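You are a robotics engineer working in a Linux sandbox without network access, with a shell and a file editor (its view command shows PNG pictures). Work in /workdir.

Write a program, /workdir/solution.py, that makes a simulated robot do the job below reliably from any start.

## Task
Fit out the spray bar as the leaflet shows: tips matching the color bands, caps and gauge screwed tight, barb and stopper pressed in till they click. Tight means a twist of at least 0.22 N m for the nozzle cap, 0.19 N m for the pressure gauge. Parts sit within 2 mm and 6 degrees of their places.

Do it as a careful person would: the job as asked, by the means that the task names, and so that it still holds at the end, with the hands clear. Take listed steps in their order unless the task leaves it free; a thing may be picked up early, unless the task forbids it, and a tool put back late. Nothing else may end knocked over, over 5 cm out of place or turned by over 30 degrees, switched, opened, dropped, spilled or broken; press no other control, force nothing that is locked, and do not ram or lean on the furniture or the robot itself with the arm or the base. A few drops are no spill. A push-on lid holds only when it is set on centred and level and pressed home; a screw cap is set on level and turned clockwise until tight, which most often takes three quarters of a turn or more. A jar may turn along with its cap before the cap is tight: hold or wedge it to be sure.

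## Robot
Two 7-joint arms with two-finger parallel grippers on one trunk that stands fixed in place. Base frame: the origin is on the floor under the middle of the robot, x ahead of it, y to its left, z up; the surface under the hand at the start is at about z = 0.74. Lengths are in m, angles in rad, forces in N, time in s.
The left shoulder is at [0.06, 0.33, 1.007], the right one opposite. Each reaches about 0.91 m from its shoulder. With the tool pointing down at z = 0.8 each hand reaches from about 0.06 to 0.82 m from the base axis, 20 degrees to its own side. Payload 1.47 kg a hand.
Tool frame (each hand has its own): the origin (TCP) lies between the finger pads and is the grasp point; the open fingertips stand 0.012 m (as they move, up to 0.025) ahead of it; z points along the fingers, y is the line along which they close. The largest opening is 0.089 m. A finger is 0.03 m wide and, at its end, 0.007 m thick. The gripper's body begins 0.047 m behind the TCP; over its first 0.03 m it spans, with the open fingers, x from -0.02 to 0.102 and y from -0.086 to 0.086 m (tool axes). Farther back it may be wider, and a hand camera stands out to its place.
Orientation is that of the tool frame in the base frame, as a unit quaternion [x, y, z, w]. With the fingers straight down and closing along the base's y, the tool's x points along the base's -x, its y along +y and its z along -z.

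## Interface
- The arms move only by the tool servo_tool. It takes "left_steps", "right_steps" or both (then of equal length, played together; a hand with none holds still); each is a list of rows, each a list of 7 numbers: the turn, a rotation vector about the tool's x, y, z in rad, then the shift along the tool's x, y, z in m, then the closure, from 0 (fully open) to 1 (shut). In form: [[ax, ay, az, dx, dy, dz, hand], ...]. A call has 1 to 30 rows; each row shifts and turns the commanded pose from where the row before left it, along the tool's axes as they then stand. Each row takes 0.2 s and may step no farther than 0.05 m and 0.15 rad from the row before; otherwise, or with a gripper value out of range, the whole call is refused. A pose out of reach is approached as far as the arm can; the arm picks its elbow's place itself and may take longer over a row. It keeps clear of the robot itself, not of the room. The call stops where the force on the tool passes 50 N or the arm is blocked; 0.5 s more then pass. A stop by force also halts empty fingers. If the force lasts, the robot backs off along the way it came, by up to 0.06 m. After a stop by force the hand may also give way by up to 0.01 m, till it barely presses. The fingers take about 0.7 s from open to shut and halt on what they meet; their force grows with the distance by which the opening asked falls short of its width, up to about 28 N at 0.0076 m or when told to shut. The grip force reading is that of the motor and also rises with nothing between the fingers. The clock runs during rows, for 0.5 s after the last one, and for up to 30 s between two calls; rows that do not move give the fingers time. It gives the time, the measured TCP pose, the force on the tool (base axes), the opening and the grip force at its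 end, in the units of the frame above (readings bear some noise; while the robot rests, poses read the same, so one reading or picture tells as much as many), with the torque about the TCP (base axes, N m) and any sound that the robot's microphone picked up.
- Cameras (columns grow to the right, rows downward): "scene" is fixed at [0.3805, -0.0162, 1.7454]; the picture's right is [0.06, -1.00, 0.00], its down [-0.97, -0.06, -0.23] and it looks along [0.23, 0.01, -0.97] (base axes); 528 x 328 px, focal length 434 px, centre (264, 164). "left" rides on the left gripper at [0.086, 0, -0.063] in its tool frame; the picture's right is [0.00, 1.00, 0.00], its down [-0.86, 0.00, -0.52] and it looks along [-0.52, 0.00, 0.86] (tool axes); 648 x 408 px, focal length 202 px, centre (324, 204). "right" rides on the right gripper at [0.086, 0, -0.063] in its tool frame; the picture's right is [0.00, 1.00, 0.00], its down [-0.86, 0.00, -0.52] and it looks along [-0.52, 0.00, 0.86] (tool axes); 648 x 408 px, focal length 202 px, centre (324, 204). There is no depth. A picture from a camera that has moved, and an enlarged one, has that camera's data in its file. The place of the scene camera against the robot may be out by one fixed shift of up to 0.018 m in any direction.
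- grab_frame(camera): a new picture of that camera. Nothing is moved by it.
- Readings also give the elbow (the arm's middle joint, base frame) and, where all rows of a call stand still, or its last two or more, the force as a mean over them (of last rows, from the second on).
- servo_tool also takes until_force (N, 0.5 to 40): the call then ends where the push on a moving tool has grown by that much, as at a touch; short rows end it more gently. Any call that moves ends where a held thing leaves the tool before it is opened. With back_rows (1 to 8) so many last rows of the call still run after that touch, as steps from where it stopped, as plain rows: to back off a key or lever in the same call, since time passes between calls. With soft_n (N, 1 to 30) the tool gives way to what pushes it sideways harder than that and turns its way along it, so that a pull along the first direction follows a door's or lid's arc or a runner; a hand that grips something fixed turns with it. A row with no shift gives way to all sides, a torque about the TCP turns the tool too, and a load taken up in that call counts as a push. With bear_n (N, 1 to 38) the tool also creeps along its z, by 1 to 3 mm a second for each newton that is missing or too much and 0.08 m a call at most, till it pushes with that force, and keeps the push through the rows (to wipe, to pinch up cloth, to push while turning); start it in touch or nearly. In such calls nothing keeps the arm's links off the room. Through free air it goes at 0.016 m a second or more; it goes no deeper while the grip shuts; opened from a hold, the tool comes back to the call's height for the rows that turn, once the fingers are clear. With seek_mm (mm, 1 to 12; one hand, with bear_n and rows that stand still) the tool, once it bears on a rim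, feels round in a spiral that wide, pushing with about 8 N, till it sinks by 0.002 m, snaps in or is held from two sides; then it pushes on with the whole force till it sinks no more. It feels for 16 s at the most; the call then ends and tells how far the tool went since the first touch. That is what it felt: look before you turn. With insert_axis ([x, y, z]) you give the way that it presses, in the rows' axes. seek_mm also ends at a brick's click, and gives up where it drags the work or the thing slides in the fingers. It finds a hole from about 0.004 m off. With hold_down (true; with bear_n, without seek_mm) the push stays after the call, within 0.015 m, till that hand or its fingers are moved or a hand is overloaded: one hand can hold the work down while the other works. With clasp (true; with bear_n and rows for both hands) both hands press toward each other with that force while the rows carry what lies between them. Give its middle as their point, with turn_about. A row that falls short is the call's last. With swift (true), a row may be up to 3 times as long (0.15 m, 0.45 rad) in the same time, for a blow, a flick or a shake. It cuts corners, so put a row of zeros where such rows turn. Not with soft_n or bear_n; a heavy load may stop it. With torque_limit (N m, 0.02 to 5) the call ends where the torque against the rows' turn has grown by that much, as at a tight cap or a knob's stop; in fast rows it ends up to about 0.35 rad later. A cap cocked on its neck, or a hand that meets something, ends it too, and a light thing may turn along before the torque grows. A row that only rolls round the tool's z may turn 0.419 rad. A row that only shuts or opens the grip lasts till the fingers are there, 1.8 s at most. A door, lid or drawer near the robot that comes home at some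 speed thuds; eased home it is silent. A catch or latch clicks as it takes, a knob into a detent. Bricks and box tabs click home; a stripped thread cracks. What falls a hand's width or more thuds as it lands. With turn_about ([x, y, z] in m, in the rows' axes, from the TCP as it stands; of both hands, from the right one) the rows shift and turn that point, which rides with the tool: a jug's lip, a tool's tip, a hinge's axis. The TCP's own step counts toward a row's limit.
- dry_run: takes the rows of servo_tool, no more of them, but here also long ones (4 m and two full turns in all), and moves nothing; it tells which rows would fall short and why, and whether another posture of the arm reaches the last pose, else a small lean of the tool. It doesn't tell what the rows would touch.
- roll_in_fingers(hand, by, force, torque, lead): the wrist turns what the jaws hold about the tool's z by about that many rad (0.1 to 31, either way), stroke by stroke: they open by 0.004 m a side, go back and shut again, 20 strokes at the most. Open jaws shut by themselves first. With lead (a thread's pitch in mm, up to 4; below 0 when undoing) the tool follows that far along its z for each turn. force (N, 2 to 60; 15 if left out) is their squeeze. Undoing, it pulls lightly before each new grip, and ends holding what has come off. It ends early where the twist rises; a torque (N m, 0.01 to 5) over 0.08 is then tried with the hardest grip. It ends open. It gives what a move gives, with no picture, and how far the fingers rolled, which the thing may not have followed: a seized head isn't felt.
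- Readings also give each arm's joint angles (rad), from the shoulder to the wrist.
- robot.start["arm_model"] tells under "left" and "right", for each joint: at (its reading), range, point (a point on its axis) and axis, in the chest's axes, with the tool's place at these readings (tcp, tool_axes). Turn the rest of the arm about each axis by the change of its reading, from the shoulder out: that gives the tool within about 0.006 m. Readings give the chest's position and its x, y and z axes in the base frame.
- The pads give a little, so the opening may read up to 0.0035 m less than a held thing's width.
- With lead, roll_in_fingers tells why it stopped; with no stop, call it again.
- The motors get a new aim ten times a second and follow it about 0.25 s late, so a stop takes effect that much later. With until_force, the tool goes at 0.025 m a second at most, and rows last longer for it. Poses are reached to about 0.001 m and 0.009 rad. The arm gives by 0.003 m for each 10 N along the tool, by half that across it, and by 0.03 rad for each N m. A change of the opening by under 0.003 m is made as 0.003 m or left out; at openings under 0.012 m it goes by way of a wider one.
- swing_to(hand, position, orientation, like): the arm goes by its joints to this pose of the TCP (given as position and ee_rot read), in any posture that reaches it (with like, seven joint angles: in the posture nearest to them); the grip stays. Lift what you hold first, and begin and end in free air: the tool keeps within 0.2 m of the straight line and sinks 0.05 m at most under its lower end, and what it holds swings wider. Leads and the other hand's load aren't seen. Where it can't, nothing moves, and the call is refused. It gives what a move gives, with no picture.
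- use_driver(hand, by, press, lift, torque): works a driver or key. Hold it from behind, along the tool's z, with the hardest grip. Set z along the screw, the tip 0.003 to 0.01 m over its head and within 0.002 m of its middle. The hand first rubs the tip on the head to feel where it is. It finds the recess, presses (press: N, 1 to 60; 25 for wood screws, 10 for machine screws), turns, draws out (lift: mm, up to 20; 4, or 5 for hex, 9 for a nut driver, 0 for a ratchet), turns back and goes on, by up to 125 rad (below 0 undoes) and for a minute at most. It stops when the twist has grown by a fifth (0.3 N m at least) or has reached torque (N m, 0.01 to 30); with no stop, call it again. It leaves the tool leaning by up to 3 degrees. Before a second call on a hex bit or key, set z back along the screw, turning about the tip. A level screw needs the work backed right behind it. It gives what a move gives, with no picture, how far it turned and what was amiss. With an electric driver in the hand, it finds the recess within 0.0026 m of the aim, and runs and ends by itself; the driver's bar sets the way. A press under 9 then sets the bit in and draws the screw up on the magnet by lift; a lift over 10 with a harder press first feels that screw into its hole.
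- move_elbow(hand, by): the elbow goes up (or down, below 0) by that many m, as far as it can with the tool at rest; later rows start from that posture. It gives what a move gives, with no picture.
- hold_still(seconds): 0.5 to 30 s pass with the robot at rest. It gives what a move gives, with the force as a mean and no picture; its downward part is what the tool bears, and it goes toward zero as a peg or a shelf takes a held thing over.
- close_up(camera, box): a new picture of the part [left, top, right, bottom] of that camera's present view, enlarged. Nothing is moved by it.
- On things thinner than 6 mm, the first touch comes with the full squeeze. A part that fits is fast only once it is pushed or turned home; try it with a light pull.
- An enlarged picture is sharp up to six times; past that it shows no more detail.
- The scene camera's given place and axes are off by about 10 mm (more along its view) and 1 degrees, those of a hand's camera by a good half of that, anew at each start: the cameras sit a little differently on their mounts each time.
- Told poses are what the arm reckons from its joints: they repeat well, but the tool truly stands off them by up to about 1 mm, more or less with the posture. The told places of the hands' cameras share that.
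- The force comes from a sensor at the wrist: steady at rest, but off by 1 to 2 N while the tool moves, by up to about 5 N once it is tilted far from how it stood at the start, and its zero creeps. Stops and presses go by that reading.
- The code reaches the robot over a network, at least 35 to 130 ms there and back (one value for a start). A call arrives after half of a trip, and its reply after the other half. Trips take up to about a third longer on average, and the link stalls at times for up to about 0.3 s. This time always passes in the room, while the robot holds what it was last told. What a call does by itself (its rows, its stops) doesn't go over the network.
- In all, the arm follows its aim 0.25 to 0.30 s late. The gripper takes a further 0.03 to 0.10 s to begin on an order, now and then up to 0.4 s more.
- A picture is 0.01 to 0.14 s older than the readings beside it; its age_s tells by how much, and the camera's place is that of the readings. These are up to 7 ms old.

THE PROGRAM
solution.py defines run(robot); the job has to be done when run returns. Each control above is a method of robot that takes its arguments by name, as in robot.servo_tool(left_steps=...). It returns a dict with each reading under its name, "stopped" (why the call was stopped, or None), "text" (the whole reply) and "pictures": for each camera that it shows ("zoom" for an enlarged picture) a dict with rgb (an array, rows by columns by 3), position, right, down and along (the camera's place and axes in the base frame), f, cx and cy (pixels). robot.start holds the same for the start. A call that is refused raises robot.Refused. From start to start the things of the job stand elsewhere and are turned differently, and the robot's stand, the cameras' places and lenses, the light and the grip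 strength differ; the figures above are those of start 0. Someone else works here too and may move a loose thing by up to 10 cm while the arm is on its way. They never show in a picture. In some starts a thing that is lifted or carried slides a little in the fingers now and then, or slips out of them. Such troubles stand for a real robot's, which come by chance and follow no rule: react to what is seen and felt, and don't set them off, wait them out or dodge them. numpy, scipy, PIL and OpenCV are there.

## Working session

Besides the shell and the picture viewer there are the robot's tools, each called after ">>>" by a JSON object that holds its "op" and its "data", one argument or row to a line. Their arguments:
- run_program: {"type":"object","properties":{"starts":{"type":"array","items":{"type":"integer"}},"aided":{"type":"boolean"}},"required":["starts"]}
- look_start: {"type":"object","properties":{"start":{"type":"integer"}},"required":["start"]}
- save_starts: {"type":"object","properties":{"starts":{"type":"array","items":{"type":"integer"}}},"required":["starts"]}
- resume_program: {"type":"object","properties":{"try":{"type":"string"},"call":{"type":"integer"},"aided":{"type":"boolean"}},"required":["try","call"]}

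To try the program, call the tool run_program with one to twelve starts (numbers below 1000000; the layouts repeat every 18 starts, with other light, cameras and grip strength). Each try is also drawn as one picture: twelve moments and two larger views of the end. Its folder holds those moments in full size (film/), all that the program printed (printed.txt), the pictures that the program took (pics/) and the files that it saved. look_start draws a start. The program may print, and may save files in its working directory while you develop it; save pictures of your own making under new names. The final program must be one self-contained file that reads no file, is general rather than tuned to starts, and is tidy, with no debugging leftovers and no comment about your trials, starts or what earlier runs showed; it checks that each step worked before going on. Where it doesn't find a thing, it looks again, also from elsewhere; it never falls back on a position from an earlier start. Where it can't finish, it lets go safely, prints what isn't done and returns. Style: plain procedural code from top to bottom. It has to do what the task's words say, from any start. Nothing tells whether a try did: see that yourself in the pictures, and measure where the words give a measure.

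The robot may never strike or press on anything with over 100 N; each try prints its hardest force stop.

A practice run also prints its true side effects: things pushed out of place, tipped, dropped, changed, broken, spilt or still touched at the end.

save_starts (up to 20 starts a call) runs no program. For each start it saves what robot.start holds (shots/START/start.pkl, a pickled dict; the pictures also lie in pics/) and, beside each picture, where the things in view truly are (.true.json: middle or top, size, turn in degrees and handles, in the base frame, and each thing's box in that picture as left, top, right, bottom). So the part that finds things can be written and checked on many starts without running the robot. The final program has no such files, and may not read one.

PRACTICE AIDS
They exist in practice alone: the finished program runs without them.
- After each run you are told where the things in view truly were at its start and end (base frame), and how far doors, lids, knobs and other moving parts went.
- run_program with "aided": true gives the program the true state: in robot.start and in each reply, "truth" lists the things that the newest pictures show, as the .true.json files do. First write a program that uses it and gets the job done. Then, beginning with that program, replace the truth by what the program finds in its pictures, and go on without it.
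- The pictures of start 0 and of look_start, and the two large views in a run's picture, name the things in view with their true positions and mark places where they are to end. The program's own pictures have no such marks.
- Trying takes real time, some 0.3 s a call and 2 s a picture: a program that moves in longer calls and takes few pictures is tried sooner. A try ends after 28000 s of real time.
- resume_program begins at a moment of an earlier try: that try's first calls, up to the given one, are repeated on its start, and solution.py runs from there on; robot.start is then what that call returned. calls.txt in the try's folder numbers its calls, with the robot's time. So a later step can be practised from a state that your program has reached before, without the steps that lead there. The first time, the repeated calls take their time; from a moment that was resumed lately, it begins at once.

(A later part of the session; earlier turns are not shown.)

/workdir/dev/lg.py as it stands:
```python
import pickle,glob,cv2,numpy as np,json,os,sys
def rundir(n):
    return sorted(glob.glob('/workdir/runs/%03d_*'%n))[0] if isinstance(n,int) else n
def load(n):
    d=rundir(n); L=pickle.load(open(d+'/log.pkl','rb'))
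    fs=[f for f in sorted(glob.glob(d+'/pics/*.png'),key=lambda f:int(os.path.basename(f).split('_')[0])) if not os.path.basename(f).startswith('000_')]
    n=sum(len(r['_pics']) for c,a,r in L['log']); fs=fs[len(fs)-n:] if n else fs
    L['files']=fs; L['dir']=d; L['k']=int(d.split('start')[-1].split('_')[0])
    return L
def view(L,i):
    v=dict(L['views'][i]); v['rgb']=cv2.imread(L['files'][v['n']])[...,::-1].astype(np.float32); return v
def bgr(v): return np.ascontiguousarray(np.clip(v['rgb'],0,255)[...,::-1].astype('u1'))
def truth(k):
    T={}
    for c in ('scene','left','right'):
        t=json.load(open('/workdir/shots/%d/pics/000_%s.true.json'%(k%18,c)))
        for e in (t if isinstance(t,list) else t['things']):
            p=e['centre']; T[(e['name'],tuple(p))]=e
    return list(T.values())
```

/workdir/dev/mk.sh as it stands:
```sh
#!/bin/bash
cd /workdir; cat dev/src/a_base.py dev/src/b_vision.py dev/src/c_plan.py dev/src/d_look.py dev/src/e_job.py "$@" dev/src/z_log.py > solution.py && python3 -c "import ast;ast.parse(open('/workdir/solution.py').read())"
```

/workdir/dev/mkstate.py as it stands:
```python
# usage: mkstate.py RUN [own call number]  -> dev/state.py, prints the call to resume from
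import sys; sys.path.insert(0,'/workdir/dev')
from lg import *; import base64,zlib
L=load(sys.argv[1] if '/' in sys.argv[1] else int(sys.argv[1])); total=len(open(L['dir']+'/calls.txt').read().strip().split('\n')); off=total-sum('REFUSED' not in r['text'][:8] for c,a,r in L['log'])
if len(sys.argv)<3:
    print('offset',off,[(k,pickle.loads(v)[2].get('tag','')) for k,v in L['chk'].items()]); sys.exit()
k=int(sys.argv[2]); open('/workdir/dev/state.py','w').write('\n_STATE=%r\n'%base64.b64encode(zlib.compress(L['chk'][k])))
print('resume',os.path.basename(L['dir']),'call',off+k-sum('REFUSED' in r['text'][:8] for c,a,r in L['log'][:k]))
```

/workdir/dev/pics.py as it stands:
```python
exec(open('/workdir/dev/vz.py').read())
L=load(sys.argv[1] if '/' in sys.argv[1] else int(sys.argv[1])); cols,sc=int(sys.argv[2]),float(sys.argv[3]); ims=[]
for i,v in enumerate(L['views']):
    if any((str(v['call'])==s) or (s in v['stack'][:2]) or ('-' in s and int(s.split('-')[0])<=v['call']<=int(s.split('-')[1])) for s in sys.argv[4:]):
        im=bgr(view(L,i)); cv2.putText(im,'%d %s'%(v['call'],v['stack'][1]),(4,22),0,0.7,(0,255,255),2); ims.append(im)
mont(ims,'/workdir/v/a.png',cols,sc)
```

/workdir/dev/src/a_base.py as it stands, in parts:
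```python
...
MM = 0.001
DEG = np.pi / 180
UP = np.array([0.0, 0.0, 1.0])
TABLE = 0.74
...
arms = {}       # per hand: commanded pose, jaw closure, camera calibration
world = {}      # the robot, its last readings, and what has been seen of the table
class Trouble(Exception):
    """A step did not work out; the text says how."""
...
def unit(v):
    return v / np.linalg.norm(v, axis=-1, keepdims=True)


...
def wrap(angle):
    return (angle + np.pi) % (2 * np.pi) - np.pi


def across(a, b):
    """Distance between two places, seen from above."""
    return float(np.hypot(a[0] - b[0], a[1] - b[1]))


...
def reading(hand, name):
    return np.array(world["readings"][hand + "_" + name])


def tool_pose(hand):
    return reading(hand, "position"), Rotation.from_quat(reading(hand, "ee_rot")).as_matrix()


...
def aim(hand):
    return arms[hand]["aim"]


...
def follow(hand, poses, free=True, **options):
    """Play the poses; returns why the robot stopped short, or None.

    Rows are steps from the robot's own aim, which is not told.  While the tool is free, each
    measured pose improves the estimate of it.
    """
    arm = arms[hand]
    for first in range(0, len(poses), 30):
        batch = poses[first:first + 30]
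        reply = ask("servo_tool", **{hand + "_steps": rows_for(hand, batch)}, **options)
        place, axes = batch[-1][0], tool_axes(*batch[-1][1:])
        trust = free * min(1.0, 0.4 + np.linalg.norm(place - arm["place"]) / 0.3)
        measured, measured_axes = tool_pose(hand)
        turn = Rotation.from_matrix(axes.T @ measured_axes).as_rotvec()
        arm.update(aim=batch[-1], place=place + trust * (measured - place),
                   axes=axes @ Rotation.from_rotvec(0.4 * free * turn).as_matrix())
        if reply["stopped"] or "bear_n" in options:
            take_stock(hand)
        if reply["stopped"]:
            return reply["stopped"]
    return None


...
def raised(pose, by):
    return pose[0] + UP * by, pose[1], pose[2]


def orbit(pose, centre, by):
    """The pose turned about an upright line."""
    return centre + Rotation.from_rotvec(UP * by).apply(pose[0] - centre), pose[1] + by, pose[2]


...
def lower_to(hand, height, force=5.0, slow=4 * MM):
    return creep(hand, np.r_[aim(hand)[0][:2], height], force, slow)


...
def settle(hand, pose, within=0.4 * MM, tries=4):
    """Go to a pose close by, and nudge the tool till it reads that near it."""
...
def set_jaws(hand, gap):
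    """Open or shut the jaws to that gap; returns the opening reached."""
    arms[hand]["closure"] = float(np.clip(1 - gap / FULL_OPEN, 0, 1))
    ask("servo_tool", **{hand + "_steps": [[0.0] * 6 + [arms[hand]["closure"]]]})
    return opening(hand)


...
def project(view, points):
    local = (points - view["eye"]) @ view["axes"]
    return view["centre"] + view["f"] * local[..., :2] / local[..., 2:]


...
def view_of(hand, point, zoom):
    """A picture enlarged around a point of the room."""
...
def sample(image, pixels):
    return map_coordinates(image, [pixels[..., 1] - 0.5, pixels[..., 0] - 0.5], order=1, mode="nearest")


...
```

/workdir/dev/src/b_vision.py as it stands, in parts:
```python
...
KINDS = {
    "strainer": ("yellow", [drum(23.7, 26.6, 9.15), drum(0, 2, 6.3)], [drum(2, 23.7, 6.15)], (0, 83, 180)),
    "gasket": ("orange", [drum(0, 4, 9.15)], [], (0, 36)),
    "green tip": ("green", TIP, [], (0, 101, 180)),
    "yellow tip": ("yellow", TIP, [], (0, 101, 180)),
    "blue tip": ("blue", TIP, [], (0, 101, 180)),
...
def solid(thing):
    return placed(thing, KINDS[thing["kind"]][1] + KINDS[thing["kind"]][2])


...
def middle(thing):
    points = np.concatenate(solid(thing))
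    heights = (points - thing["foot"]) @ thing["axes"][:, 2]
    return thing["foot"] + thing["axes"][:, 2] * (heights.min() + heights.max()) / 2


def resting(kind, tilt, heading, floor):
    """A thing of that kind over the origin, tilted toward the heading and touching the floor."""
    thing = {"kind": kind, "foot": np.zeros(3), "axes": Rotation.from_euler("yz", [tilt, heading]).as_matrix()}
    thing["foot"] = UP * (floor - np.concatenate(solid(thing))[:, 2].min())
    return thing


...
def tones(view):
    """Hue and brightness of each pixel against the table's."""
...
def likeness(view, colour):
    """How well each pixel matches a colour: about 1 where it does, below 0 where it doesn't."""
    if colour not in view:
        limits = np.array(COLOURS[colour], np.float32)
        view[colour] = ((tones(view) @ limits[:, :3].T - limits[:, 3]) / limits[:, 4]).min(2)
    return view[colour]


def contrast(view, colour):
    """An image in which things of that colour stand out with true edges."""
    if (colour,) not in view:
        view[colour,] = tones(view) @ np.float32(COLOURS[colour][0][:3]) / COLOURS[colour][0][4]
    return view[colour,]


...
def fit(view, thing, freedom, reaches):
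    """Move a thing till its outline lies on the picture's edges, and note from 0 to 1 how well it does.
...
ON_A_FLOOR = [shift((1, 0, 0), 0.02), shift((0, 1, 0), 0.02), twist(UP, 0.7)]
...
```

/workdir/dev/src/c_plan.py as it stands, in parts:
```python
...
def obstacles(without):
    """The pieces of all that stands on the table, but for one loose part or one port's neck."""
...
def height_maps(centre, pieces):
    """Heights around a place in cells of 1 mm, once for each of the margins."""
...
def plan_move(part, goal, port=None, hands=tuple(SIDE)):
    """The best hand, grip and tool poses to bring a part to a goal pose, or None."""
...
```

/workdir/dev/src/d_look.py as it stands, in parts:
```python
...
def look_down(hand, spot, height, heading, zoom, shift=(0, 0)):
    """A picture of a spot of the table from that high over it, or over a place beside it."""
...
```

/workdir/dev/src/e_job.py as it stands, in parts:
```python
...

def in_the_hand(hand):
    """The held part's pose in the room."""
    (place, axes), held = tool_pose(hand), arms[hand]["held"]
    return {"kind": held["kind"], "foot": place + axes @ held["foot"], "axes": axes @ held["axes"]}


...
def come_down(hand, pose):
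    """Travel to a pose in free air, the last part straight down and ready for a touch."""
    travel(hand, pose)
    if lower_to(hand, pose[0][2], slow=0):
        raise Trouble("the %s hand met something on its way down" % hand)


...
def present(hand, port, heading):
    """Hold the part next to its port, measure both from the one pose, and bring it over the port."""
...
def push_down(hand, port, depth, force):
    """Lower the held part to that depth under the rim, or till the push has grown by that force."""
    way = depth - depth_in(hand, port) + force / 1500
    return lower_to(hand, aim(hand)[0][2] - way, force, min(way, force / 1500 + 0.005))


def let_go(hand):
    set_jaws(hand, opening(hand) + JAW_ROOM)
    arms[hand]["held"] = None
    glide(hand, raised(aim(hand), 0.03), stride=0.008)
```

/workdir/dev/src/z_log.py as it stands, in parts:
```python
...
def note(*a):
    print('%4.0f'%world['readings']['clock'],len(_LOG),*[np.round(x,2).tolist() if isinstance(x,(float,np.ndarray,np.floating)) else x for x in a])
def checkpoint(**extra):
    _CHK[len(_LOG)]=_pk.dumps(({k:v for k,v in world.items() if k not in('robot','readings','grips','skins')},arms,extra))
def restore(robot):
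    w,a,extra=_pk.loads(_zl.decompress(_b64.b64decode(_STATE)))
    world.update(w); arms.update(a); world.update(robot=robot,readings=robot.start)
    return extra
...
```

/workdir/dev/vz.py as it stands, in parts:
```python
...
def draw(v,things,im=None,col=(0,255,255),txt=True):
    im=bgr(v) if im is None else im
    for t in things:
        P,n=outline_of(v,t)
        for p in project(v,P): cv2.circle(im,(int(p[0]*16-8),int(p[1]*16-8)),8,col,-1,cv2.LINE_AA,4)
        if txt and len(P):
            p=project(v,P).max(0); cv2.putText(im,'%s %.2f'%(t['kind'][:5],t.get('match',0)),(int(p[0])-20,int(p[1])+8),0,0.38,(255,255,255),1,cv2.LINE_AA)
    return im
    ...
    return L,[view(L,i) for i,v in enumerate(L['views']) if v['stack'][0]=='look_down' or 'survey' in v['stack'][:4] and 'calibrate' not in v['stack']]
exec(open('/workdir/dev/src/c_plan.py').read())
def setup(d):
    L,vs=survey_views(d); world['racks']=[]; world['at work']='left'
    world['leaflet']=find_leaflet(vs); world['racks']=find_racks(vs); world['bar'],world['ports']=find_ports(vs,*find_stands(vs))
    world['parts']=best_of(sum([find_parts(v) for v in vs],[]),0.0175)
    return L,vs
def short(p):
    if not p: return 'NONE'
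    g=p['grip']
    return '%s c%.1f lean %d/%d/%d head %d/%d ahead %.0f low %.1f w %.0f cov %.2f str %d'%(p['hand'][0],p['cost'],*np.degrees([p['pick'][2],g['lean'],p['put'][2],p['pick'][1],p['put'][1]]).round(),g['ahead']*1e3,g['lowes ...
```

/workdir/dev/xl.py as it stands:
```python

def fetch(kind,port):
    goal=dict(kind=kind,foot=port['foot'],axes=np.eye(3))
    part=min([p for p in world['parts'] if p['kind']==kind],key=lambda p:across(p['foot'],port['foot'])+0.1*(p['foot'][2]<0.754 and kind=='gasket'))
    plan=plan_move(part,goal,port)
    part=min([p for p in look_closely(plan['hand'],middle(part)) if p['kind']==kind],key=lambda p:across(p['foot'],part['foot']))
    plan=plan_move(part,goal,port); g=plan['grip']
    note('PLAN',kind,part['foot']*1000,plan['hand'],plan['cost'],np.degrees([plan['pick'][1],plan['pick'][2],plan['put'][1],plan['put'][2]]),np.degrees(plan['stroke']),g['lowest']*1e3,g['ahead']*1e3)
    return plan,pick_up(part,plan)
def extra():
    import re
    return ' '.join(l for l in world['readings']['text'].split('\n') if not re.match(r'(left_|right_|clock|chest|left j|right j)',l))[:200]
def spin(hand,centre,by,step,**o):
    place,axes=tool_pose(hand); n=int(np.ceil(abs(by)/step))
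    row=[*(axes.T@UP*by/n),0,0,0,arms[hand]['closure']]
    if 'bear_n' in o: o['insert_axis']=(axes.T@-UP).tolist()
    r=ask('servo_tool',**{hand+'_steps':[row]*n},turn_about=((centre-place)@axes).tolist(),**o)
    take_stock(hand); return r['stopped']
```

View /workdir/v/a.png

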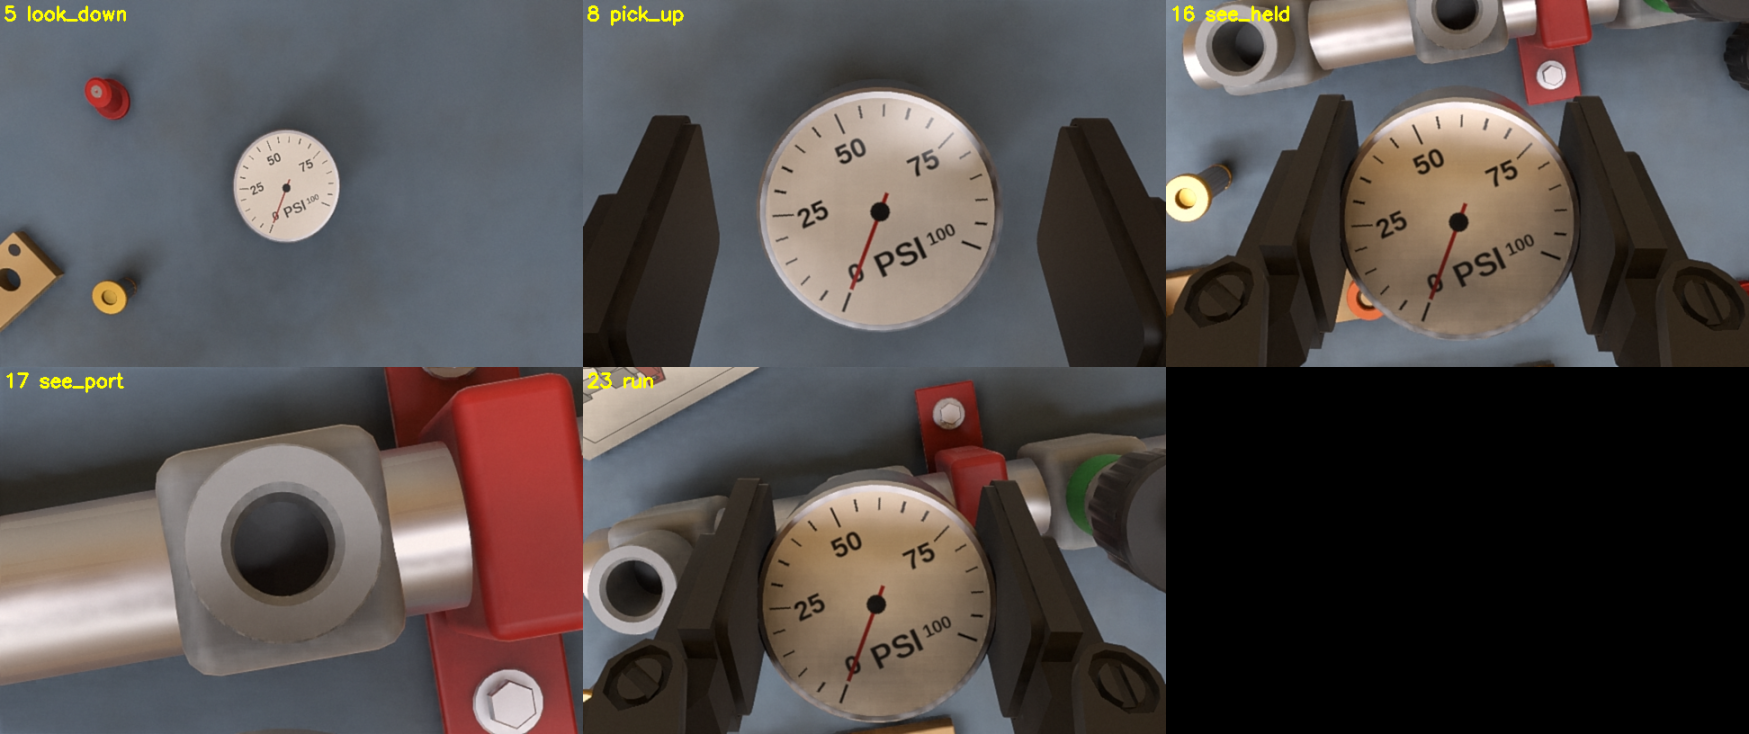

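```bash
cd /workdir; cat > dev/sum.py <<'E'
exec(open('/workdir/dev/vz.py').read())
L=load(sys.argv[1] if '/' in sys.argv[1] else int(sys.argv[1])); a,b,h=int(sys.argv[2]),int(sys.argv[3]),sys.argv[4]
r=L['log'][a-1][2]; P=np.array(r[h+'_position']); R=Rotation.from_quat(r[h+'_ee_rot']).as_matrix()
for i in range(a,b):
    c,arg,r=L['log'][i]
    if h+'_steps' not in arg: continue
    for row in arg[h+'_steps']:
        P=P+R@row[3:6]; R=R@Rotation.from_rotvec(row[:3]).as_matrix()
    M=np.array(r[h+'_position']); RM=Rotation.from_quat(r[h+'_ee_rot']).as_matrix()
    print(i+1,len(arg[h+'_steps']),(P*1e3).round(1),'meas-cmd',((M-P)*1e3).round(1),np.degrees(Rotation.from_matrix(RM@R.T).as_rotvec()).round(1),'F',r[h+'_wrist_force'],'w',r[h+'_gripper_width'],r['stopped'] and 'STOP')
E
python3 dev/sum.py 15 22 60 left; python3 - <<'E'
import sys; sys.path.insert(0,'/workdir/dev')
from lg import *
L=load(15); print(L['log'][28][2]['text']); print(L['log'][29][2]['text'][:200])
E
```

```text
24 1 [699.2 164.7 834.8] meas-cmd [-0.  -0.   2.5] [-0.  -0.1  0. ] F [1.4, -0.1, 3.0] w 0.0495 None
25 14 [699.7 166.4 834.6] meas-cmd [-0.4 -1.4  2.7] [-0.3  0.   0.6] F [-0.8, -0.2, 4.3] w 0.0495 None
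26 1 [699.7 166.4 834.6] meas-cmd [-0.5 -1.5  2.5] [-0.3  0.   0.6] F [-0.4, 0.1, 0.2] w 0.0604 None
27 16 [700.4 163.4 837.3] meas-cmd [-0.2 -0.   1.4] [-0.1  0.   0.1] F [-0.2, -0.2, 0.0] w 0.0604 None
28 1 [700.4 163.4 837.3] meas-cmd [-0.9  1.6  0.5] [-0.1  0.4  0.4] F [-4.7, 3.7, 1.8] w 0.0492 None
29 27 [699.5 166.3 836.2] meas-cmd [-0.1 -1.3  1.3] [-0.2  0.1  0.4] F [1.9, 1.5, 2.6] w 0.0492 None
30 1 [699.5 166.3 836.2] meas-cmd [-0.7 -0.9 -1.1] [-0.3  0.   0.4] F [-0.2, 0.2, 0.0] w 0.0601 None
31 16 [700.2 163.4 836.9] meas-cmd [-0.3 -0.4 -1.5] [-0.2 -0.   0.3] F [-0.5, 0.3, -0.1] w 0.0601 None
32 1 [700.2 163.4 836.9] meas-cmd [-1.7  0.7 -1.5] [-0.2  0.3  0.7] F [-4.6, 2.4, 1.1] w 0.0495 None
33 27 [699.3 166.5 837.3] meas-cmd [-0.6 -0.1 -1.8] [-0.2  0.1  0.4] F [0.9, 3.3, 0.0] w 0.0495 None
34 1 [699.3 166.5 837.3] meas-cmd [-1.6 -1.4 -1.7] [-0.1 -0.   0.4] F [-0.8, 0.1, 0.4] w 0.0601 None
35 16 [700.  163.5 835.8] meas-cmd [-1.6 -1.6 -2.7] [-0.3 -0.1  0.4] F [-0.5, 0.1, 0.3] w 0.0601 None
36 1 [700.  163.5 835.8] meas-cmd [-1.8  0.2 -1.8] [-0.2  0.2  0.4] F [-5.3, 2.9, 3.0] w 0.0495 None
37 27 [699.8 167.  836.3] meas-cmd [-1.1 -0.  -2.8] [-0.1  0.1  0.5] F [0.3, 3.1, 0.6] w 0.0495 None
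38 1 [699.8 167.  836.3] meas-cmd [-2.1 -1.3 -3.6] [-0.1  0.   0.3] F [-0.3, 0.2, 0.3] w 0.0604 None
39 16 [700.5 164.  834.8] meas-cmd [-1.9 -0.9 -4.3] [-0.3  0.1  0.4] F [-0.6, 0.2, 0.2] w 0.0604 None
40 1 [700.5 164.  834.8] meas-cmd [-2.5 -0.5 -4.3] [-0.3  0.2  0.5] F [-4.6, 2.0, 1.1] w 0.0488 None
41 27 [700.3 167.1 835.5] meas-cmd [-1.8 -0.1 -5.1] [-0.1 -0.   0.6] F [-1.3, 4.8, 0.3] w 0.0488 None
42 1 [700.3 167.1 835.5] meas-cmd [-1.7 -0.5 -4.7] [-0.1 -0.1  0.4] F [-0.2, 0.4, 0.2] w 0.0601 None
43 16 [700.9 164.1 832.9] meas-cmd [-2.1 -1.  -4.9] [-0.5  0.1  0.5] F [-0.4, 0.8, 0.3] w 0.0601 None
44 1 [700.9 164.1 832.9] meas-cmd [-3.4 -1.2 -5.3] [-0.3  0.3  0.5] F [-4.5, 2.0, 1.1] w 0.0495 None
45 27 [700.6 167.2 833.4] meas-cmd [-2.   0.5 -6. ] [-0.   0.   0.7] F [-0.7, 3.5, 0.6] w 0.0495 None
46 1 [700.6 167.2 833.4] meas-cmd [-3.1 -2.8 -6.2] [-0.5 -0.1  0.7] F [-0.5, 0.2, 0.4] w 0.0604 None
47 16 [701.3 164.2 830.9] meas-cmd [-3.5 -2.4 -6.2] [-0.6  0.1  0.4] F [-0.6, 0.3, 0.3] w 0.0604 None
48 1 [701.3 164.2 830.9] meas-cmd [-3.9 -1.4 -6. ] [-0.4  0.2  0.6] F [-5.3, 1.9, 2.9] w 0.0495 None
49 27 [701.3 167.8 831.5] meas-cmd [-3.   0.2 -6.7] [-0.2  0.2  0.6] F [-2.5, 3.5, 1.5] w 0.0495 None
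50 1 [701.3 167.8 831.5] meas-cmd [-3.9 -2.8 -7.7] [-0.2  0.2  0.6] F [-0.5, 0.1, 0.5] w 0.0604 None
51 16 [702.  164.8 829.4] meas-cmd [-3.2 -2.4 -7.4] [-0.4  0.1  0.4] F [-0.6, 0.3, 0.5] w 0.0604 None
52 1 [702.  164.8 829.4] meas-cmd [-4.5 -1.8 -8.2] [-0.3  0.4  0.7] F [-4.4, 1.6, 1.2] w 0.0488 None
53 27 [701.7 168.2 830.1] meas-cmd [-3.4 -0.4 -8.8] [-0.1 -0.1  0.8] F [0.2, 3.8, 0.1] w 0.0488 None
54 1 [701.7 168.2 830.1] meas-cmd [-4.5 -3.3 -9. ] [-0.2  0.2  0.5] F [-0.8, 0.3, 0.3] w 0.0597 None
55 16 [702.3 165.2 827.1] meas-cmd [-4.  -2.7 -9.1] [-0.5  0.   0.7] F [-0.1, 0.0, 0.7] w 0.0597 None
56 1 [702.3 165.2 827.1] meas-cmd [-4.5 -1.9 -9.7] [-0.5  0.2  0.7] F [-1.6, 2.5, 0.6] w 0.0495 None
57 27 [702.2 168.5 828. ] meas-cmd [ -3.6  -1.2 -10.7] [-0.3  0.2  0.8] F [0.9, 4.0, 0.1] w 0.0495 None
58 1 [702.2 168.5 828. ] meas-cmd [ -3.4  -1.4 -10.4] [-0.4  0.   0.6] F [-0.6, 0.6, 0.4] w 0.0601 None
59 16 [702.9 165.5 824.5] meas-cmd [ -4.3  -3.4 -10.9] [-0.3  0.1  0.6] F [-0.6, 0.3, 0.3] w 0.0601 None
60 1 [702.9 165.5 824.5] meas-cmd [ -5.2  -2.3 -10.6] [-0.3  0.2  0.8] F [-1.6, 2.5, 0.7] w 0.0492 None
clock: 401.3
left_position: [0.6994, 0.165, 0.8375]
left_ee_rot: [0.793, -0.552, 0.211, 0.147]
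left_wrist_force: [1.9, 1.5, 2.6]
left_wrist_torque: [0.03, 0.0, 0.09]
left_gripper_width: 0.0492
left_grasp_force: 27.6
left_joint angles: [-0.382, 0.752, 0.651, 1.66, 0.073, 0.611, -1.197]
left_elbow: [0.286, 0.3871, 1.193]
right_position: [0.4198, -0.5, 0.9983]
right_ee_rot: [0.981, -0.174, 0.085, 0.013]
right_wrist_force: [0.2, -0.4, 0.5]
right_wrist_torque: [0.06, 0.03, 0.01]
right_gripper_width: 0.0393
right_grasp_force: 0.0
right_joint angles: [0.37, -0.531, -0.71, 2.367, -0.396, 1.047, 0.227]
right_elbow: [-0.0341, -0.4031, 1.2801]
left joints allow a turn about the tool's z of: [2.443, -4.712]
chest position: [0.0, -0.0001, 1.007]
chest axes: [[1.0, 0.0, 0.0], [0.0, 1.0, 0.0], [0.0, 0.0, 1.0]]
clock: 402.3
left_position: [0.6988, 0.1654, 0.8351]
left_ee_rot: [0.793, -0.552, 0.212, 0.147]
left_wrist_force: [-0.2, 0.2, 0.0]
left_mean force: [0.12, 0.58, 0.37]
left_wrist_torque: [-0.02, -0.03,
```

```bash
cd /workdir; python3 - <<'E'
p='dev/src/a_base.py'; s=open(p).read()
s=s.replace('''        trust = free * min(1.0, 0.4 + np.linalg.norm(place - arm["place"]) / 0.3)
''','''        trust = free * min(1.0, 0.4 + len(batch) / 25)
''')
open(p,'w').write(s)
p='dev/src/c_plan.py'; s=open(p).read()
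s+='''

def plan_fitting(part, port):
    return plan_move(part, {"kind": part["kind"], "foot": port["foot"], "axes": np.eye(3)}, port)


def free_spots():
    """Three places on the bare table that both hands reach easily, the best first."""
    corner, layers = height_maps(np.array([0.5, 0.0]), obstacles(None))
    room = cv2.distanceTransform((layers[0] < TABLE + MM).astype(np.uint8), cv2.DIST_L2, 5) * MM
    spots = []
    for spot in np.mgrid[0.38:0.63:0.01, -0.26:0.27:0.01].reshape(2, -1).T:
        row, column = ((spot - corner) / MM).astype(int)
        spots.append((min(room[row, column], 0.08) - 0.15 * across(spot, (0.5, 0)), spot))
    kept = []
    for _, spot in sorted(spots, key=lambda entry: -entry[0]):
        if len(kept) < 3 and all(across(spot, other) > 0.08 for other in kept):
            kept.append(spot)
    return kept


def rests_at(spot, kind):
    """Poses in which a part can be left on a spot of the table."""
    for tilt in KINDS[kind][3][:1 if kind in ("gasket", "gauge") else 2]:
        for heading in (0, 35 * DEG, -35 * DEG) if tilt else (0,):
            rest = resting(kind, tilt * DEG, heading, TABLE)
            yield dict(rest, foot=rest["foot"] + np.r_[spot - middle(rest)[:2], 0])


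def plan_relay(part, port):
    """The best move to a free spot from which the part can be brought to its port, or None."""
    plans = []
    for spot in free_spots():
        for rest in rests_at(spot, part["kind"]):
            first = plan_move(part, rest)
            if first:
                second = plan_fitting(rest, port)
                plans.append(dict(first, rest=rest, cost=first["cost"] + (second["cost"] if second else 20)))
        if any(plan["cost"] < 8 for plan in plans):
            break
    return min(plans, key=lambda plan: plan["cost"], default=None)
'''
open(p,'w').write(s)
p='dev/src/e_job.py'; s=open(p).read()
s+='''

def set_down(hand, rest, put):
    """Leave the held part on the table."""
    come_down(hand, raised(put, 0.03))
    part = in_the_hand(hand)
    lower_to(hand, aim(hand)[0][2] - (np.concatenate(solid(part))[:, 2].min() - TABLE) - 8 * MM, 3.0, 14 * MM)
    note("set", (in_the_hand(hand)["foot"] - rest["foot"]) / MM)
    let_go(hand)
    world["parts"].append(rest)


def twist_on(hand, port):
    """The torque about a port's axis that the wrist feels, counterclockwise from above."""
    lever = tool_pose(hand)[0] - port["foot"]
    return (reading(hand, "wrist_torque") + np.cross(lever, reading(hand, "wrist_force")))[2]


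def turn_about_port(hand, port, start, by, step, **options):
    """Swing the tool about a port's axis, following the thread; returns why it stopped short, or None."""
    turns = np.linspace(0, by, int(abs(by) / step) + 2)[1:]
    return follow(hand, [raised(orbit(start, port["foot"], turn), turn * PITCH) for turn in turns], **options)


def as_measured(hand):
    """The pose in which the tool stands, and so the one in which it pushes least."""
    place, axes = tool_pose(hand)
    return place, aim(hand)[1] + wrap(np.arctan2(axes[0, 1], -axes[1, 1]) - aim(hand)[1]), aim(hand)[2]


def screw_tight(hand, port, stroke, idle):
    """Turn the held part clockwise, stroke by stroke, till it takes the wanted twist; returns the angle."""
    held, (first, last), home = arms[hand]["held"], stroke, aim(hand)
    turned = 0.0
    while turned < 8 * 2 * np.pi:
        start = as_measured(hand)
        stopped = turn_about_port(hand, port, raised(start, -2.5 * MM * (turned < 2 * np.pi)), last - start[1], 0.1, free=False, torque_limit=0.14)
        note("turn", np.degrees(turned + start[1] - as_measured(hand)[1]), (tool_pose(hand)[0] - home[0]) / MM, reading(hand, "wrist_force"), twist_on(hand, port) - idle, bool(stopped))
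        while stopped and aim(hand)[1] > last - 10 * DEG:
            follow(hand, [orbit(aim(hand), port["foot"], -1.5 * DEG)] * 2, free=False)
            twist = twist_on(hand, port) - idle
            note("step", twist, extra()[:50])
            if twist > TIGHT[held["kind"]]:
                return turned + start[1] - aim(hand)[1]
        turned += start[1] - aim(hand)[1]
        set_jaws(hand, held["width"] + 9 * MM)
        regrip = raised(orbit(home, port["foot"], first - home[1]), -turned * PITCH)
        follow(hand, [orbit(regrip, port["foot"], turn) for turn in np.linspace(aim(hand)[1] - first, 0, 18)[1:]])
        settle(hand, regrip, MM, 1)
        set_jaws(hand, 0)
    raise Trouble("the %s does not get tight" % held["kind"])
'''
s=s.replace('''def in_the_hand(hand):''','''PITCH = 1.45 * MM / (2 * np.pi)
TIGHT = {"cap": 0.35, "gauge": 0.32}


def in_the_hand(hand):''',1)
open(p,'w').write(s)
E
cat > dev/t11.py <<'E'
exec(open('/workdir/dev/vz.py').read())
L=load(15); w,a,e=pickle.loads(L['chk'][max(L['chk'])]); world.update(w); arms.update(a); print(e)
for kind,port in (('barb',world['ports'][0]),('stopper',world['ports'][6])):
    part=[p for p in world['parts'] if p['kind']==kind][0]; print(kind,part['foot'],part['axes'][:,2],part['match'])
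    t=time.time(); print(' direct',short(plan_fitting(part,port))); r=plan_relay(part,port); print(' relay',short(r),r and (r['rest']['foot'],r['rest']['axes'][:,2]),time.time()-t)
    if r: print(' then',short(plan_fitting(r['rest'],port)))
print(free_spots())
E
python3 dev/t11.py
```

```text
{'tag': 'barb'}
barb [ 0.65089798 -0.03078762  0.7560717 ] [ 0.42460779 -0.89713772 -0.12186934] 0.40786678525656234
 direct NONE
 relay NONE None 2.684523344039917
stopper [ 0.35635223 -0.15429049  0.7518    ] [-4.96217499e-01  8.68198245e-01  2.77555756e-17] 0.8250442997345858
 direct r c4.4 lean -25/65/65 head 120/10 ahead -18 low 7.5 w 24 cov 0.79 str 120
 relay l c2.9 lean 60/-30/-30 head 300/0 ahead 16 low 1.5 w 24 cov 1.00 str 120 (array([ 0.49, -0.01,  0.74]), array([0., 0., 1.])) 1.472749948501587
 then r c0.7 lean 30/30/30 head 40/10 ahead 0 low 7.5 w 24 cov 1.00 str 120
[array([ 0.49, -0.01]), array([ 0.56, -0.05]), array([0.42, 0.03])]
```

```bash
cd /workdir; cat > dev/t12.py <<'E'
exec(open('/workdir/dev/vz.py').read())
for d in sorted(glob.glob('runs/010_*'))+['runs/011_start0']:
    L,vs=setup(d)
    for kind,name in (('barb','barb'),('stopper','stopper'),('gauge','gauge')):
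        T=[t for t in truth(L['k']) if name in t['name']]
        for p in world['parts']:
            if p['kind']==kind: print(d[5:],kind,(middle(p)*1e3).round(),'head %.0f m %.2f'%(np.degrees(np.arctan2(*p['axes'][1::-1,2])),p['match']),[(t['centre'],{k:v for k,v in t.items() if 'turn' in k or 'size' in k}) for t in T][:1])
print(truth(0)[0])
E
python3 dev/t12.py | cut -c1-200
```

```text
010_start1 barb [ 425. -358.  753.] head -123 m 0.50 []
010_start1 stopper [ 537. -109.  752.] head 90 m 0.63 []
010_start1 gauge [ 548. -384.  762.] head 0 m 0.81 []
010_start11 stopper [ 699. -267.  752.] head 148 m 0.82 []
010_start11 gauge [371. -98. 762.] head 0 m 0.66 []
010_start12 barb [539. 145. 753.] head -100 m 0.37 []
010_start12 stopper [720.  79. 752.] head 36 m 0.84 []
010_start12 gauge [ 706. -148.  762.] head 0 m 0.64 []
010_start2 barb [ 648. -126.  753.] head 152 m 0.43 []
010_start2 stopper [ 689. -469.  752.] head 109 m 0.79 []
010_start2 gauge [518. -79. 762.] head 0 m 0.61 []
010_start3 barb [ 491. -304.  753.] head 149 m 0.45 []
010_start3 stopper [ 522. -241.  752.] head -25 m 0.83 []
010_start3 gauge [ 418. -502.  762.] head 0 m 0.73 []
010_start8 barb [ 694. -448.  753.] head 18 m 0.78 []
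010_start8 stopper [ 477. -313.  752.] head -88 m 0.84 []
010_start8 gauge [ 539. -148.  762.] head 0 m 0.76 []
011_start0 barb [663. -60. 753.] head -65 m 0.53 []
011_start0 stopper [ 349. -142.  752.] head 120 m 0.83 []
011_start0 gauge [459.  11. 762.] head 0 m 0.65 []
{'name': 'tip strainer', 'centre': [0.646, 0.282, 0.753], 'size': [0.019, 0.019, 0.027], 'yaw': 162.0, 'tilt': 0, 'foot_top_z': [0.74, 0.767], 'box': [516, 236, 533, 249]}
```

```bash
cd /workdir; cat > dev/x6.py <<'E'

def run(robot):
    e=restore(robot); plan=e['plan']; hand=plan['hand']; P=world['ports']; port=P[1]
    def say(tag):
        F,T=reading(hand,'wrist_force'),reading(hand,'wrist_torque'); p=tool_pose(hand)
        note(tag,(in_the_hand(hand)['foot']-port['foot'])/MM,np.degrees(np.arctan2(p[1][0,1],-p[1][1,1])),F,T[2],extra()[:160])
    idle=twist_on(hand,port)
    push_down(hand,port,0.016,5); say('touch')
    off=aim(hand)[1]-plan['put'][1]
    note('TIGHT',np.degrees(screw_tight(hand,port,np.array(plan['stroke'])+off,idle)))
    let_go(hand); port['holds'].append(dict(kind='gauge',foot=port['foot']-UP*0.010,axes=np.eye(3)))
    barb=[p for p in world['parts'] if p['kind']=='barb'][0]
    look_down(hand,middle(barb),0.25,0,2.3); view_of(hand,middle(barb),6); look_down(hand,middle(barb),0.25,0,6,(-0.12,0))
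    for kind,port in (('stopper',P[6]),):
        checkpoint(tag=kind)
        plan,_=fetch(kind,port); hand=plan['hand']
        present(hand,port,plan['put'][1]); checkpoint(plan=plan,tag=kind+' over')
        for f in (4,10,20,30,38):
            push_down(hand,port,0.018,f); say('push %d'%f); note([k for k in world['readings'] if not k.startswith(('left','right','chest'))])
        view_of(hand,port['foot'],3)
        let_go(hand); view_of(hand,port['foot'],3)
E
python3 dev/mkstate.py 15; python3 dev/mkstate.py 15 21; dev/mk.sh dev/state.py dev/xl.py dev/x6.py
```

```text
offset 217 [(21, 'gauge over'), (72, 'barb')]
resume 015_start0 call 238
```

>>> {"op": "resume_program", "data": {
  "try": "015_start0",
  "call": 238
}}

```text
start 0: the program ran to its end; ended at 567 s after 85 calls; force stops 0; side effects: none; picture: runs/016_start0/film.png
truly, at the start (base frame, m): tip strainer middle [0.646, 0.282, 0.753], turned 162.0 degrees; tip gasket middle [0.59, 0.32, 0.757], turned -90.0 degrees; green spray tip middle [0.619, 0.116, 0.75], turned -31.0 degrees; tip strainer middle [0.475, 0.124, 0.753], turned 178.0 degrees; tip gasket middle [0.59, 0.27, 0.757], turned -90.0 degrees; yellow spray tip middle [0.655, -0.155, 0.75], turned -9.0 degrees; tip strainer middle [0.589, -0.012, 0.753], turned 110.0 degrees; tip gasket middle [0.59, 0.22, 0.757], turned -90.0 degrees; blue spray tip middle [0.609, -0.277, 0.75], turned -86.0 degrees; tip strainer middle [0.393, 0.159, 0.753], turned 21.0 degrees; tip gasket middle [0.59, 0.17, 0.757], turned -90.0 degrees; red spray tip middle [0.551, 0.058, 0.75], turned 166.0 degrees; nozzle cap middle [0.575, -0.066, 0.749], turned -137.0 degrees; nozzle cap middle [0.66, 0.033, 0.749], turned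 -124.0 degrees; nozzle cap middle [0.74, -0.181, 0.749], turned -105.0 degrees; nozzle cap middle [0.414, -0.31, 0.749], turned 156.0 degrees
truly, at the end (base frame, m): tip strainer middle [0.646, 0.282, 0.753], turned 162.0 degrees; tip gasket middle [0.59, 0.32, 0.757], turned -90.0 degrees; green spray tip middle [0.7, 0.09, 0.827], turned -44.0 degrees; tip strainer middle [0.475, 0.124, 0.753], turned 178.0 degrees; tip gasket middle [0.59, 0.27, 0.757], turned -90.0 degrees; yellow spray tip middle [0.655, -0.155, 0.75], turned -9.0 degrees; tip gasket middle [0.59, 0.22, 0.757], turned -90.0 degrees; tip strainer middle [0.393, 0.159, 0.753], turned 21.0 degrees; red spray tip middle [0.551, 0.058, 0.75], turned 166.0 degrees; nozzle cap middle [0.7, 0.09, 0.816], turned -75.0 degrees; nozzle cap middle [0.66, 0.033, 0.749], turned -124.0 degrees; nozzle cap middle [0.74, -0.181, 0.749], turned -105.0 degrees; nozzle cap middle [0.414, -0.31, 0.749], turned 156.0 degrees; hose barb middle [0.664, -0.058, 0.752], turned 15.0 degrees; flush stopper middle [0.771, -0.221, 0.752], turned -104.0 degrees; pressure gauge middle [0.7, 0.165, 0.812], turned -67.0 degrees
300.43 [0.62, 1.42, -1.2] [-1.8, 3.2, 2.5] 0.07 False
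 424 17 turn 420.53 [0.62, 1.52, -0.5] [-3.7, 2.2, 4.1] 0.06 False
 437 22 turn 540.92 [0.82, 0.62, -1.6] [-4.7, 2.7, 0.5] 0.06 False
 450 27 turn 660.57 [0.82, 1.02, -2.7] [0.9, 2.5, 0.4] 0.04 False
 462 32 turn 780.46 [0.62, 1.52, -2.5] [-2.1, 0.2, -0.1] 0.0 False
 474 37 turn 900.91 [1.02, 0.72, -2.9] [-2.5, 0.7, 0.6] 0.04 False
 487 42 turn 1020.71 [0.72, 1.12, -3.6] [-1.8, 2.8, 0.2] 0.07 False
 497 47 turn 1065.38 [-0.48, 0.22, -4.4] [0.1, 0.1, 0.4] -0.3 True
 498 48 step 0.3 
 499 49 step 0.33 
 499 49 TIGHT 1068.38
 516 59 PLAN stopper [354.73, -153.61, 751.8] right 3.9 [119.21, -25.0, 10.0, 65.0] [70.0, -50.0] 7.5 -18.0
 526 62 hover stopper [1.64, 0.37, 0.0] 0.63
 530 64 down False [0.12, -0.07, 0.2] [0.2, -0.3, 0.8]
 532 66 shut 24.1 28.2 [0.2, -0.3, 0.7]
 545 71 held stopper [1.16, -0.14, 0.0] 0.46 slid [2.11, -0.31, -0.97] -2.36 0.54 24.1
 545 72 port flush port [4.48, 1.6, 0.0] 0.1
 551 77 push 4 [1.23, -0.08, -2.99] 9.96 [-0.6, -0.4, 1.1] 0.04 stopped in row 5 (right hand): the force on the tool changed by as much as was asked; the commanded pose now lies on the row's line, as far along as the tool go
 551 77 ['stopped', 'text', 'clock', 'stopped in row 5 (right hand)', 'pictures']
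 552 78 push 10 [0.73, -0.12, -3.04] 9.92 [-0.5, -0.3, 1.1] 0.03 stopped in row 4 (right hand): the force on the tool changed by as much as was asked; the commanded pose now lies on the row's line, as far along as the tool go
 552 78 ['stopped', 'text', 'clock', 'stopped in row 4 (right hand)', 'pictures']
 554 79 push 20 [1.79, -0.05, -3.06] 9.8 [-0.3, -0.3, 0.7] 0.05 stopped in row 6 (right hand): the force on the tool changed by as much as was asked; the commanded pose now lies on the row's line, as far along as the tool go
 554 79 ['stopped', 'text', 'clock', 'stopped in row 6 (right hand)', 'pictures']
 558 80 push 30 [6.09, 0.5, -4.78] 9.93 [-1.3, -0.3, 3.6] 0.04 stopped in row 14 (right hand): the force on the tool changed by as much as was asked; the commanded pose now lies on the row's line, as far along as the tool g
 558 80 ['stopped', 'text', 'clock', 'stopped in row 14 (right hand)', 'pictures']
 564 81 push 38 [15.87, 1.63, -10.37] 9.9 [-1.5, -0.3, 3.5] 0.07 stopped in row 29 (right hand): the force on the tool changed by as much as was asked; the commanded pose now lies on the row's line, as far along as the tool g
 564 81 ['stopped', 'text', 'clock', 'stopped in row 29 (right hand)', 'pictures']
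```

```bash
cd /workdir; python3 dev/pics.py 16 3 0.9 1-90
```

```text
(no output)
```

View /workdir/v/a.png

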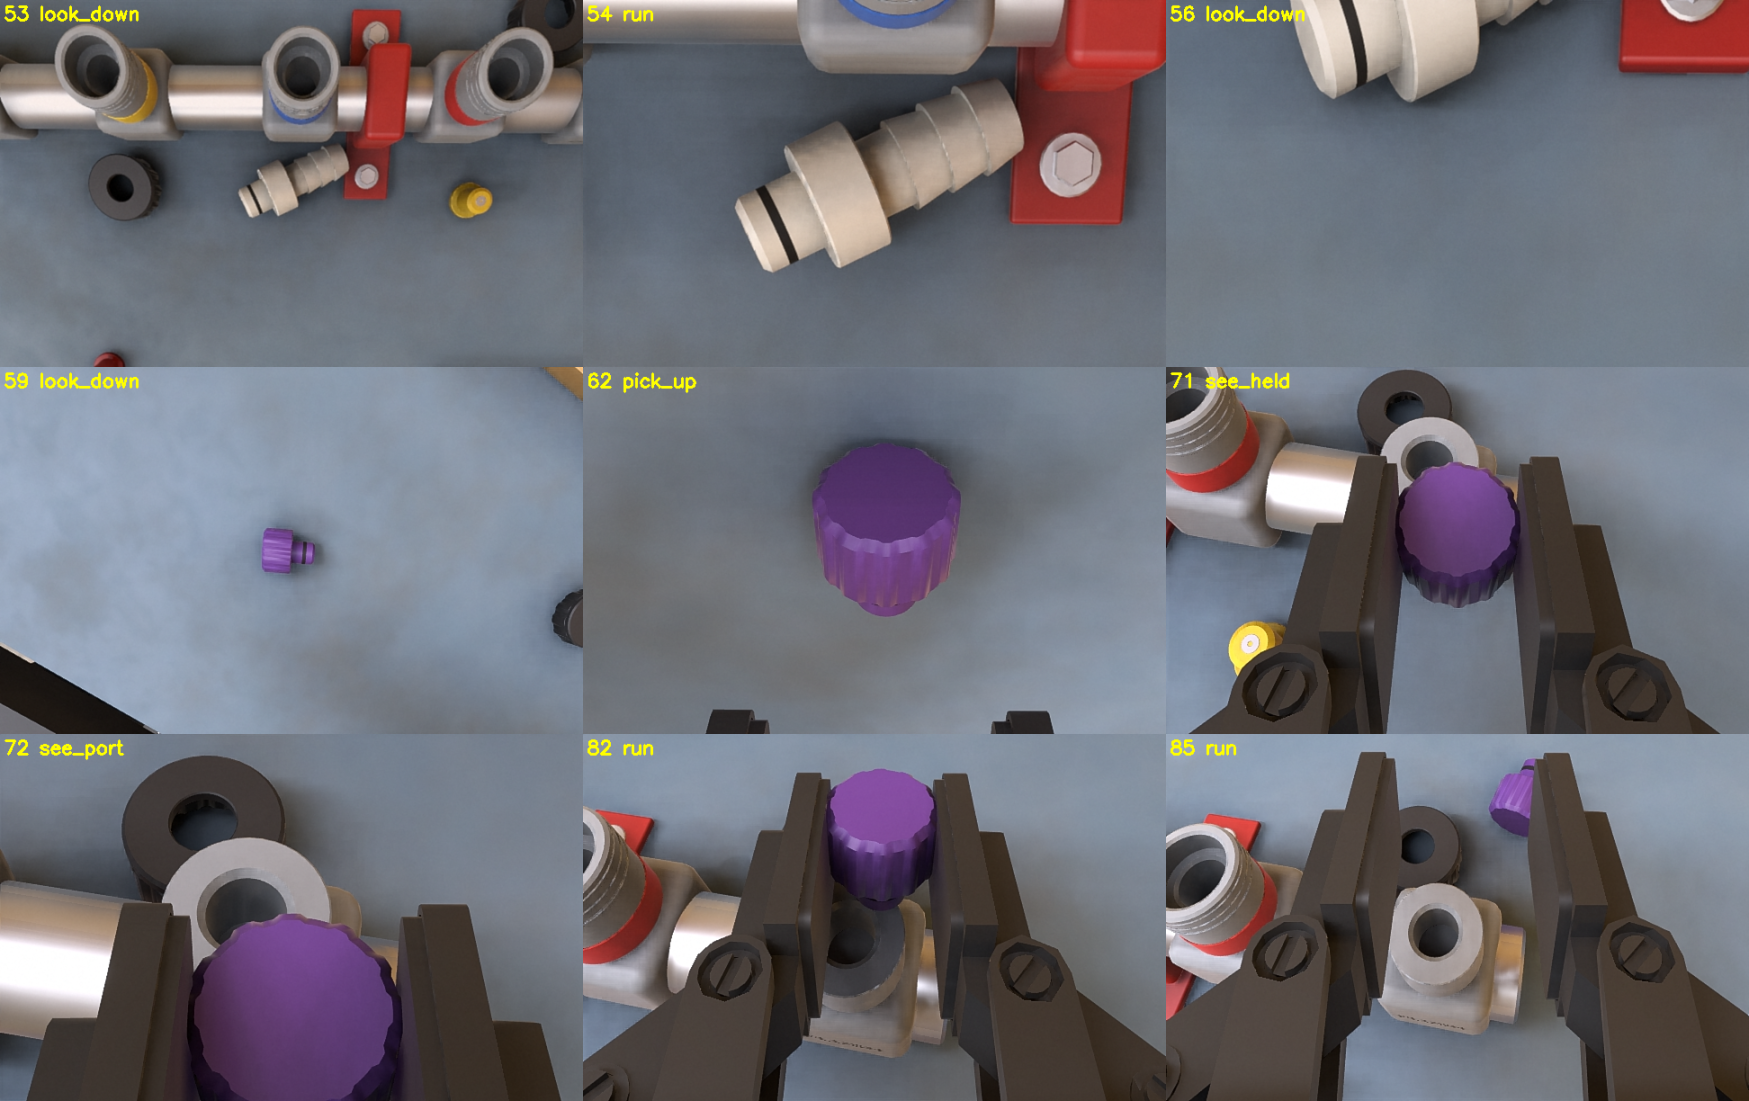

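```bash
cd /workdir; cat > dev/t13.py <<'E'
exec(open('/workdir/dev/vz.py').read())
L=load(16); w,a,e=pickle.loads(L['chk'][56]); world.update(w); arms.update(a)
barb=[p for p in world['parts'] if p['kind']=='barb'][0]
v=[view(L,i) for i,x in enumerate(L['views']) if x['call']==54][0]
b=fit(v,barb,ON_A_FLOOR,(4,2,1,0.6)); print(b['foot'],b['axes'][:,2],b['match'])
im=cv2.resize(draw(v,[b],col=(0,0,255)),None,fx=1.4,fy=1.4)
lk=np.clip(likeness(v,'white')*100+128,0,255).astype('u1'); ct=np.clip(contrast(v,'white')*25+128,0,255).astype('u1')
# rectified along the axis
ax=b['axes'][:,2]; sd=unit(np.cross(UP,ax)); H,S=np.meshgrid(np.arange(-6,66,0.08),np.arange(-18,18,0.08))
px=project(v,b['foot']+H[...,None]*MM*ax+S[...,None]*MM*sd); R=np.dstack([sample(v['rgb'][...,c],px) for c in (2,1,0)]).astype('u1').copy()
for h in range(0,65,5): cv2.line(R,(int((h+6)/0.08),0),(int((h+6)/0.08),14),(0,255,255),1); cv2.putText(R,str(h),(int((h+6)/0.08)+2,26),0,0.4,(0,255,255))
for s in (-13,-8,8,13): cv2.line(R,(0,int((s+18)/0.08)),(900,int((s+18)/0.08)),(0,255,0),1)
out=np.zeros((1000,1820,3),'u1'); out[:im.shape[0],:im.shape[1]]=im; out[:R.shape[0],915:915+R.shape[1]]=R
out[580:988,:648]=lk[...,None]; out[580:988,660:1308]=ct[...,None]
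cv2.imwrite('v/a.png',out)
print(np.round(tones(v)[220,260],2),np.round(tones(v)[160,330],2),np.round(tones(v)[200,350],2),np.round(tones(v)[30,340],2))
E
python3 dev/t13.py
```

```text
[ 0.6518608  -0.03083056  0.7560717 ] [ 0.41961675 -0.89948299 -0.12186934] 0.5371729763537284
[ 0.15 -0.17  0.69] [ 0.17 -0.17 -0.15] [ 0.18 -0.19  0.55] [-0.08  0.28  0.02]
```

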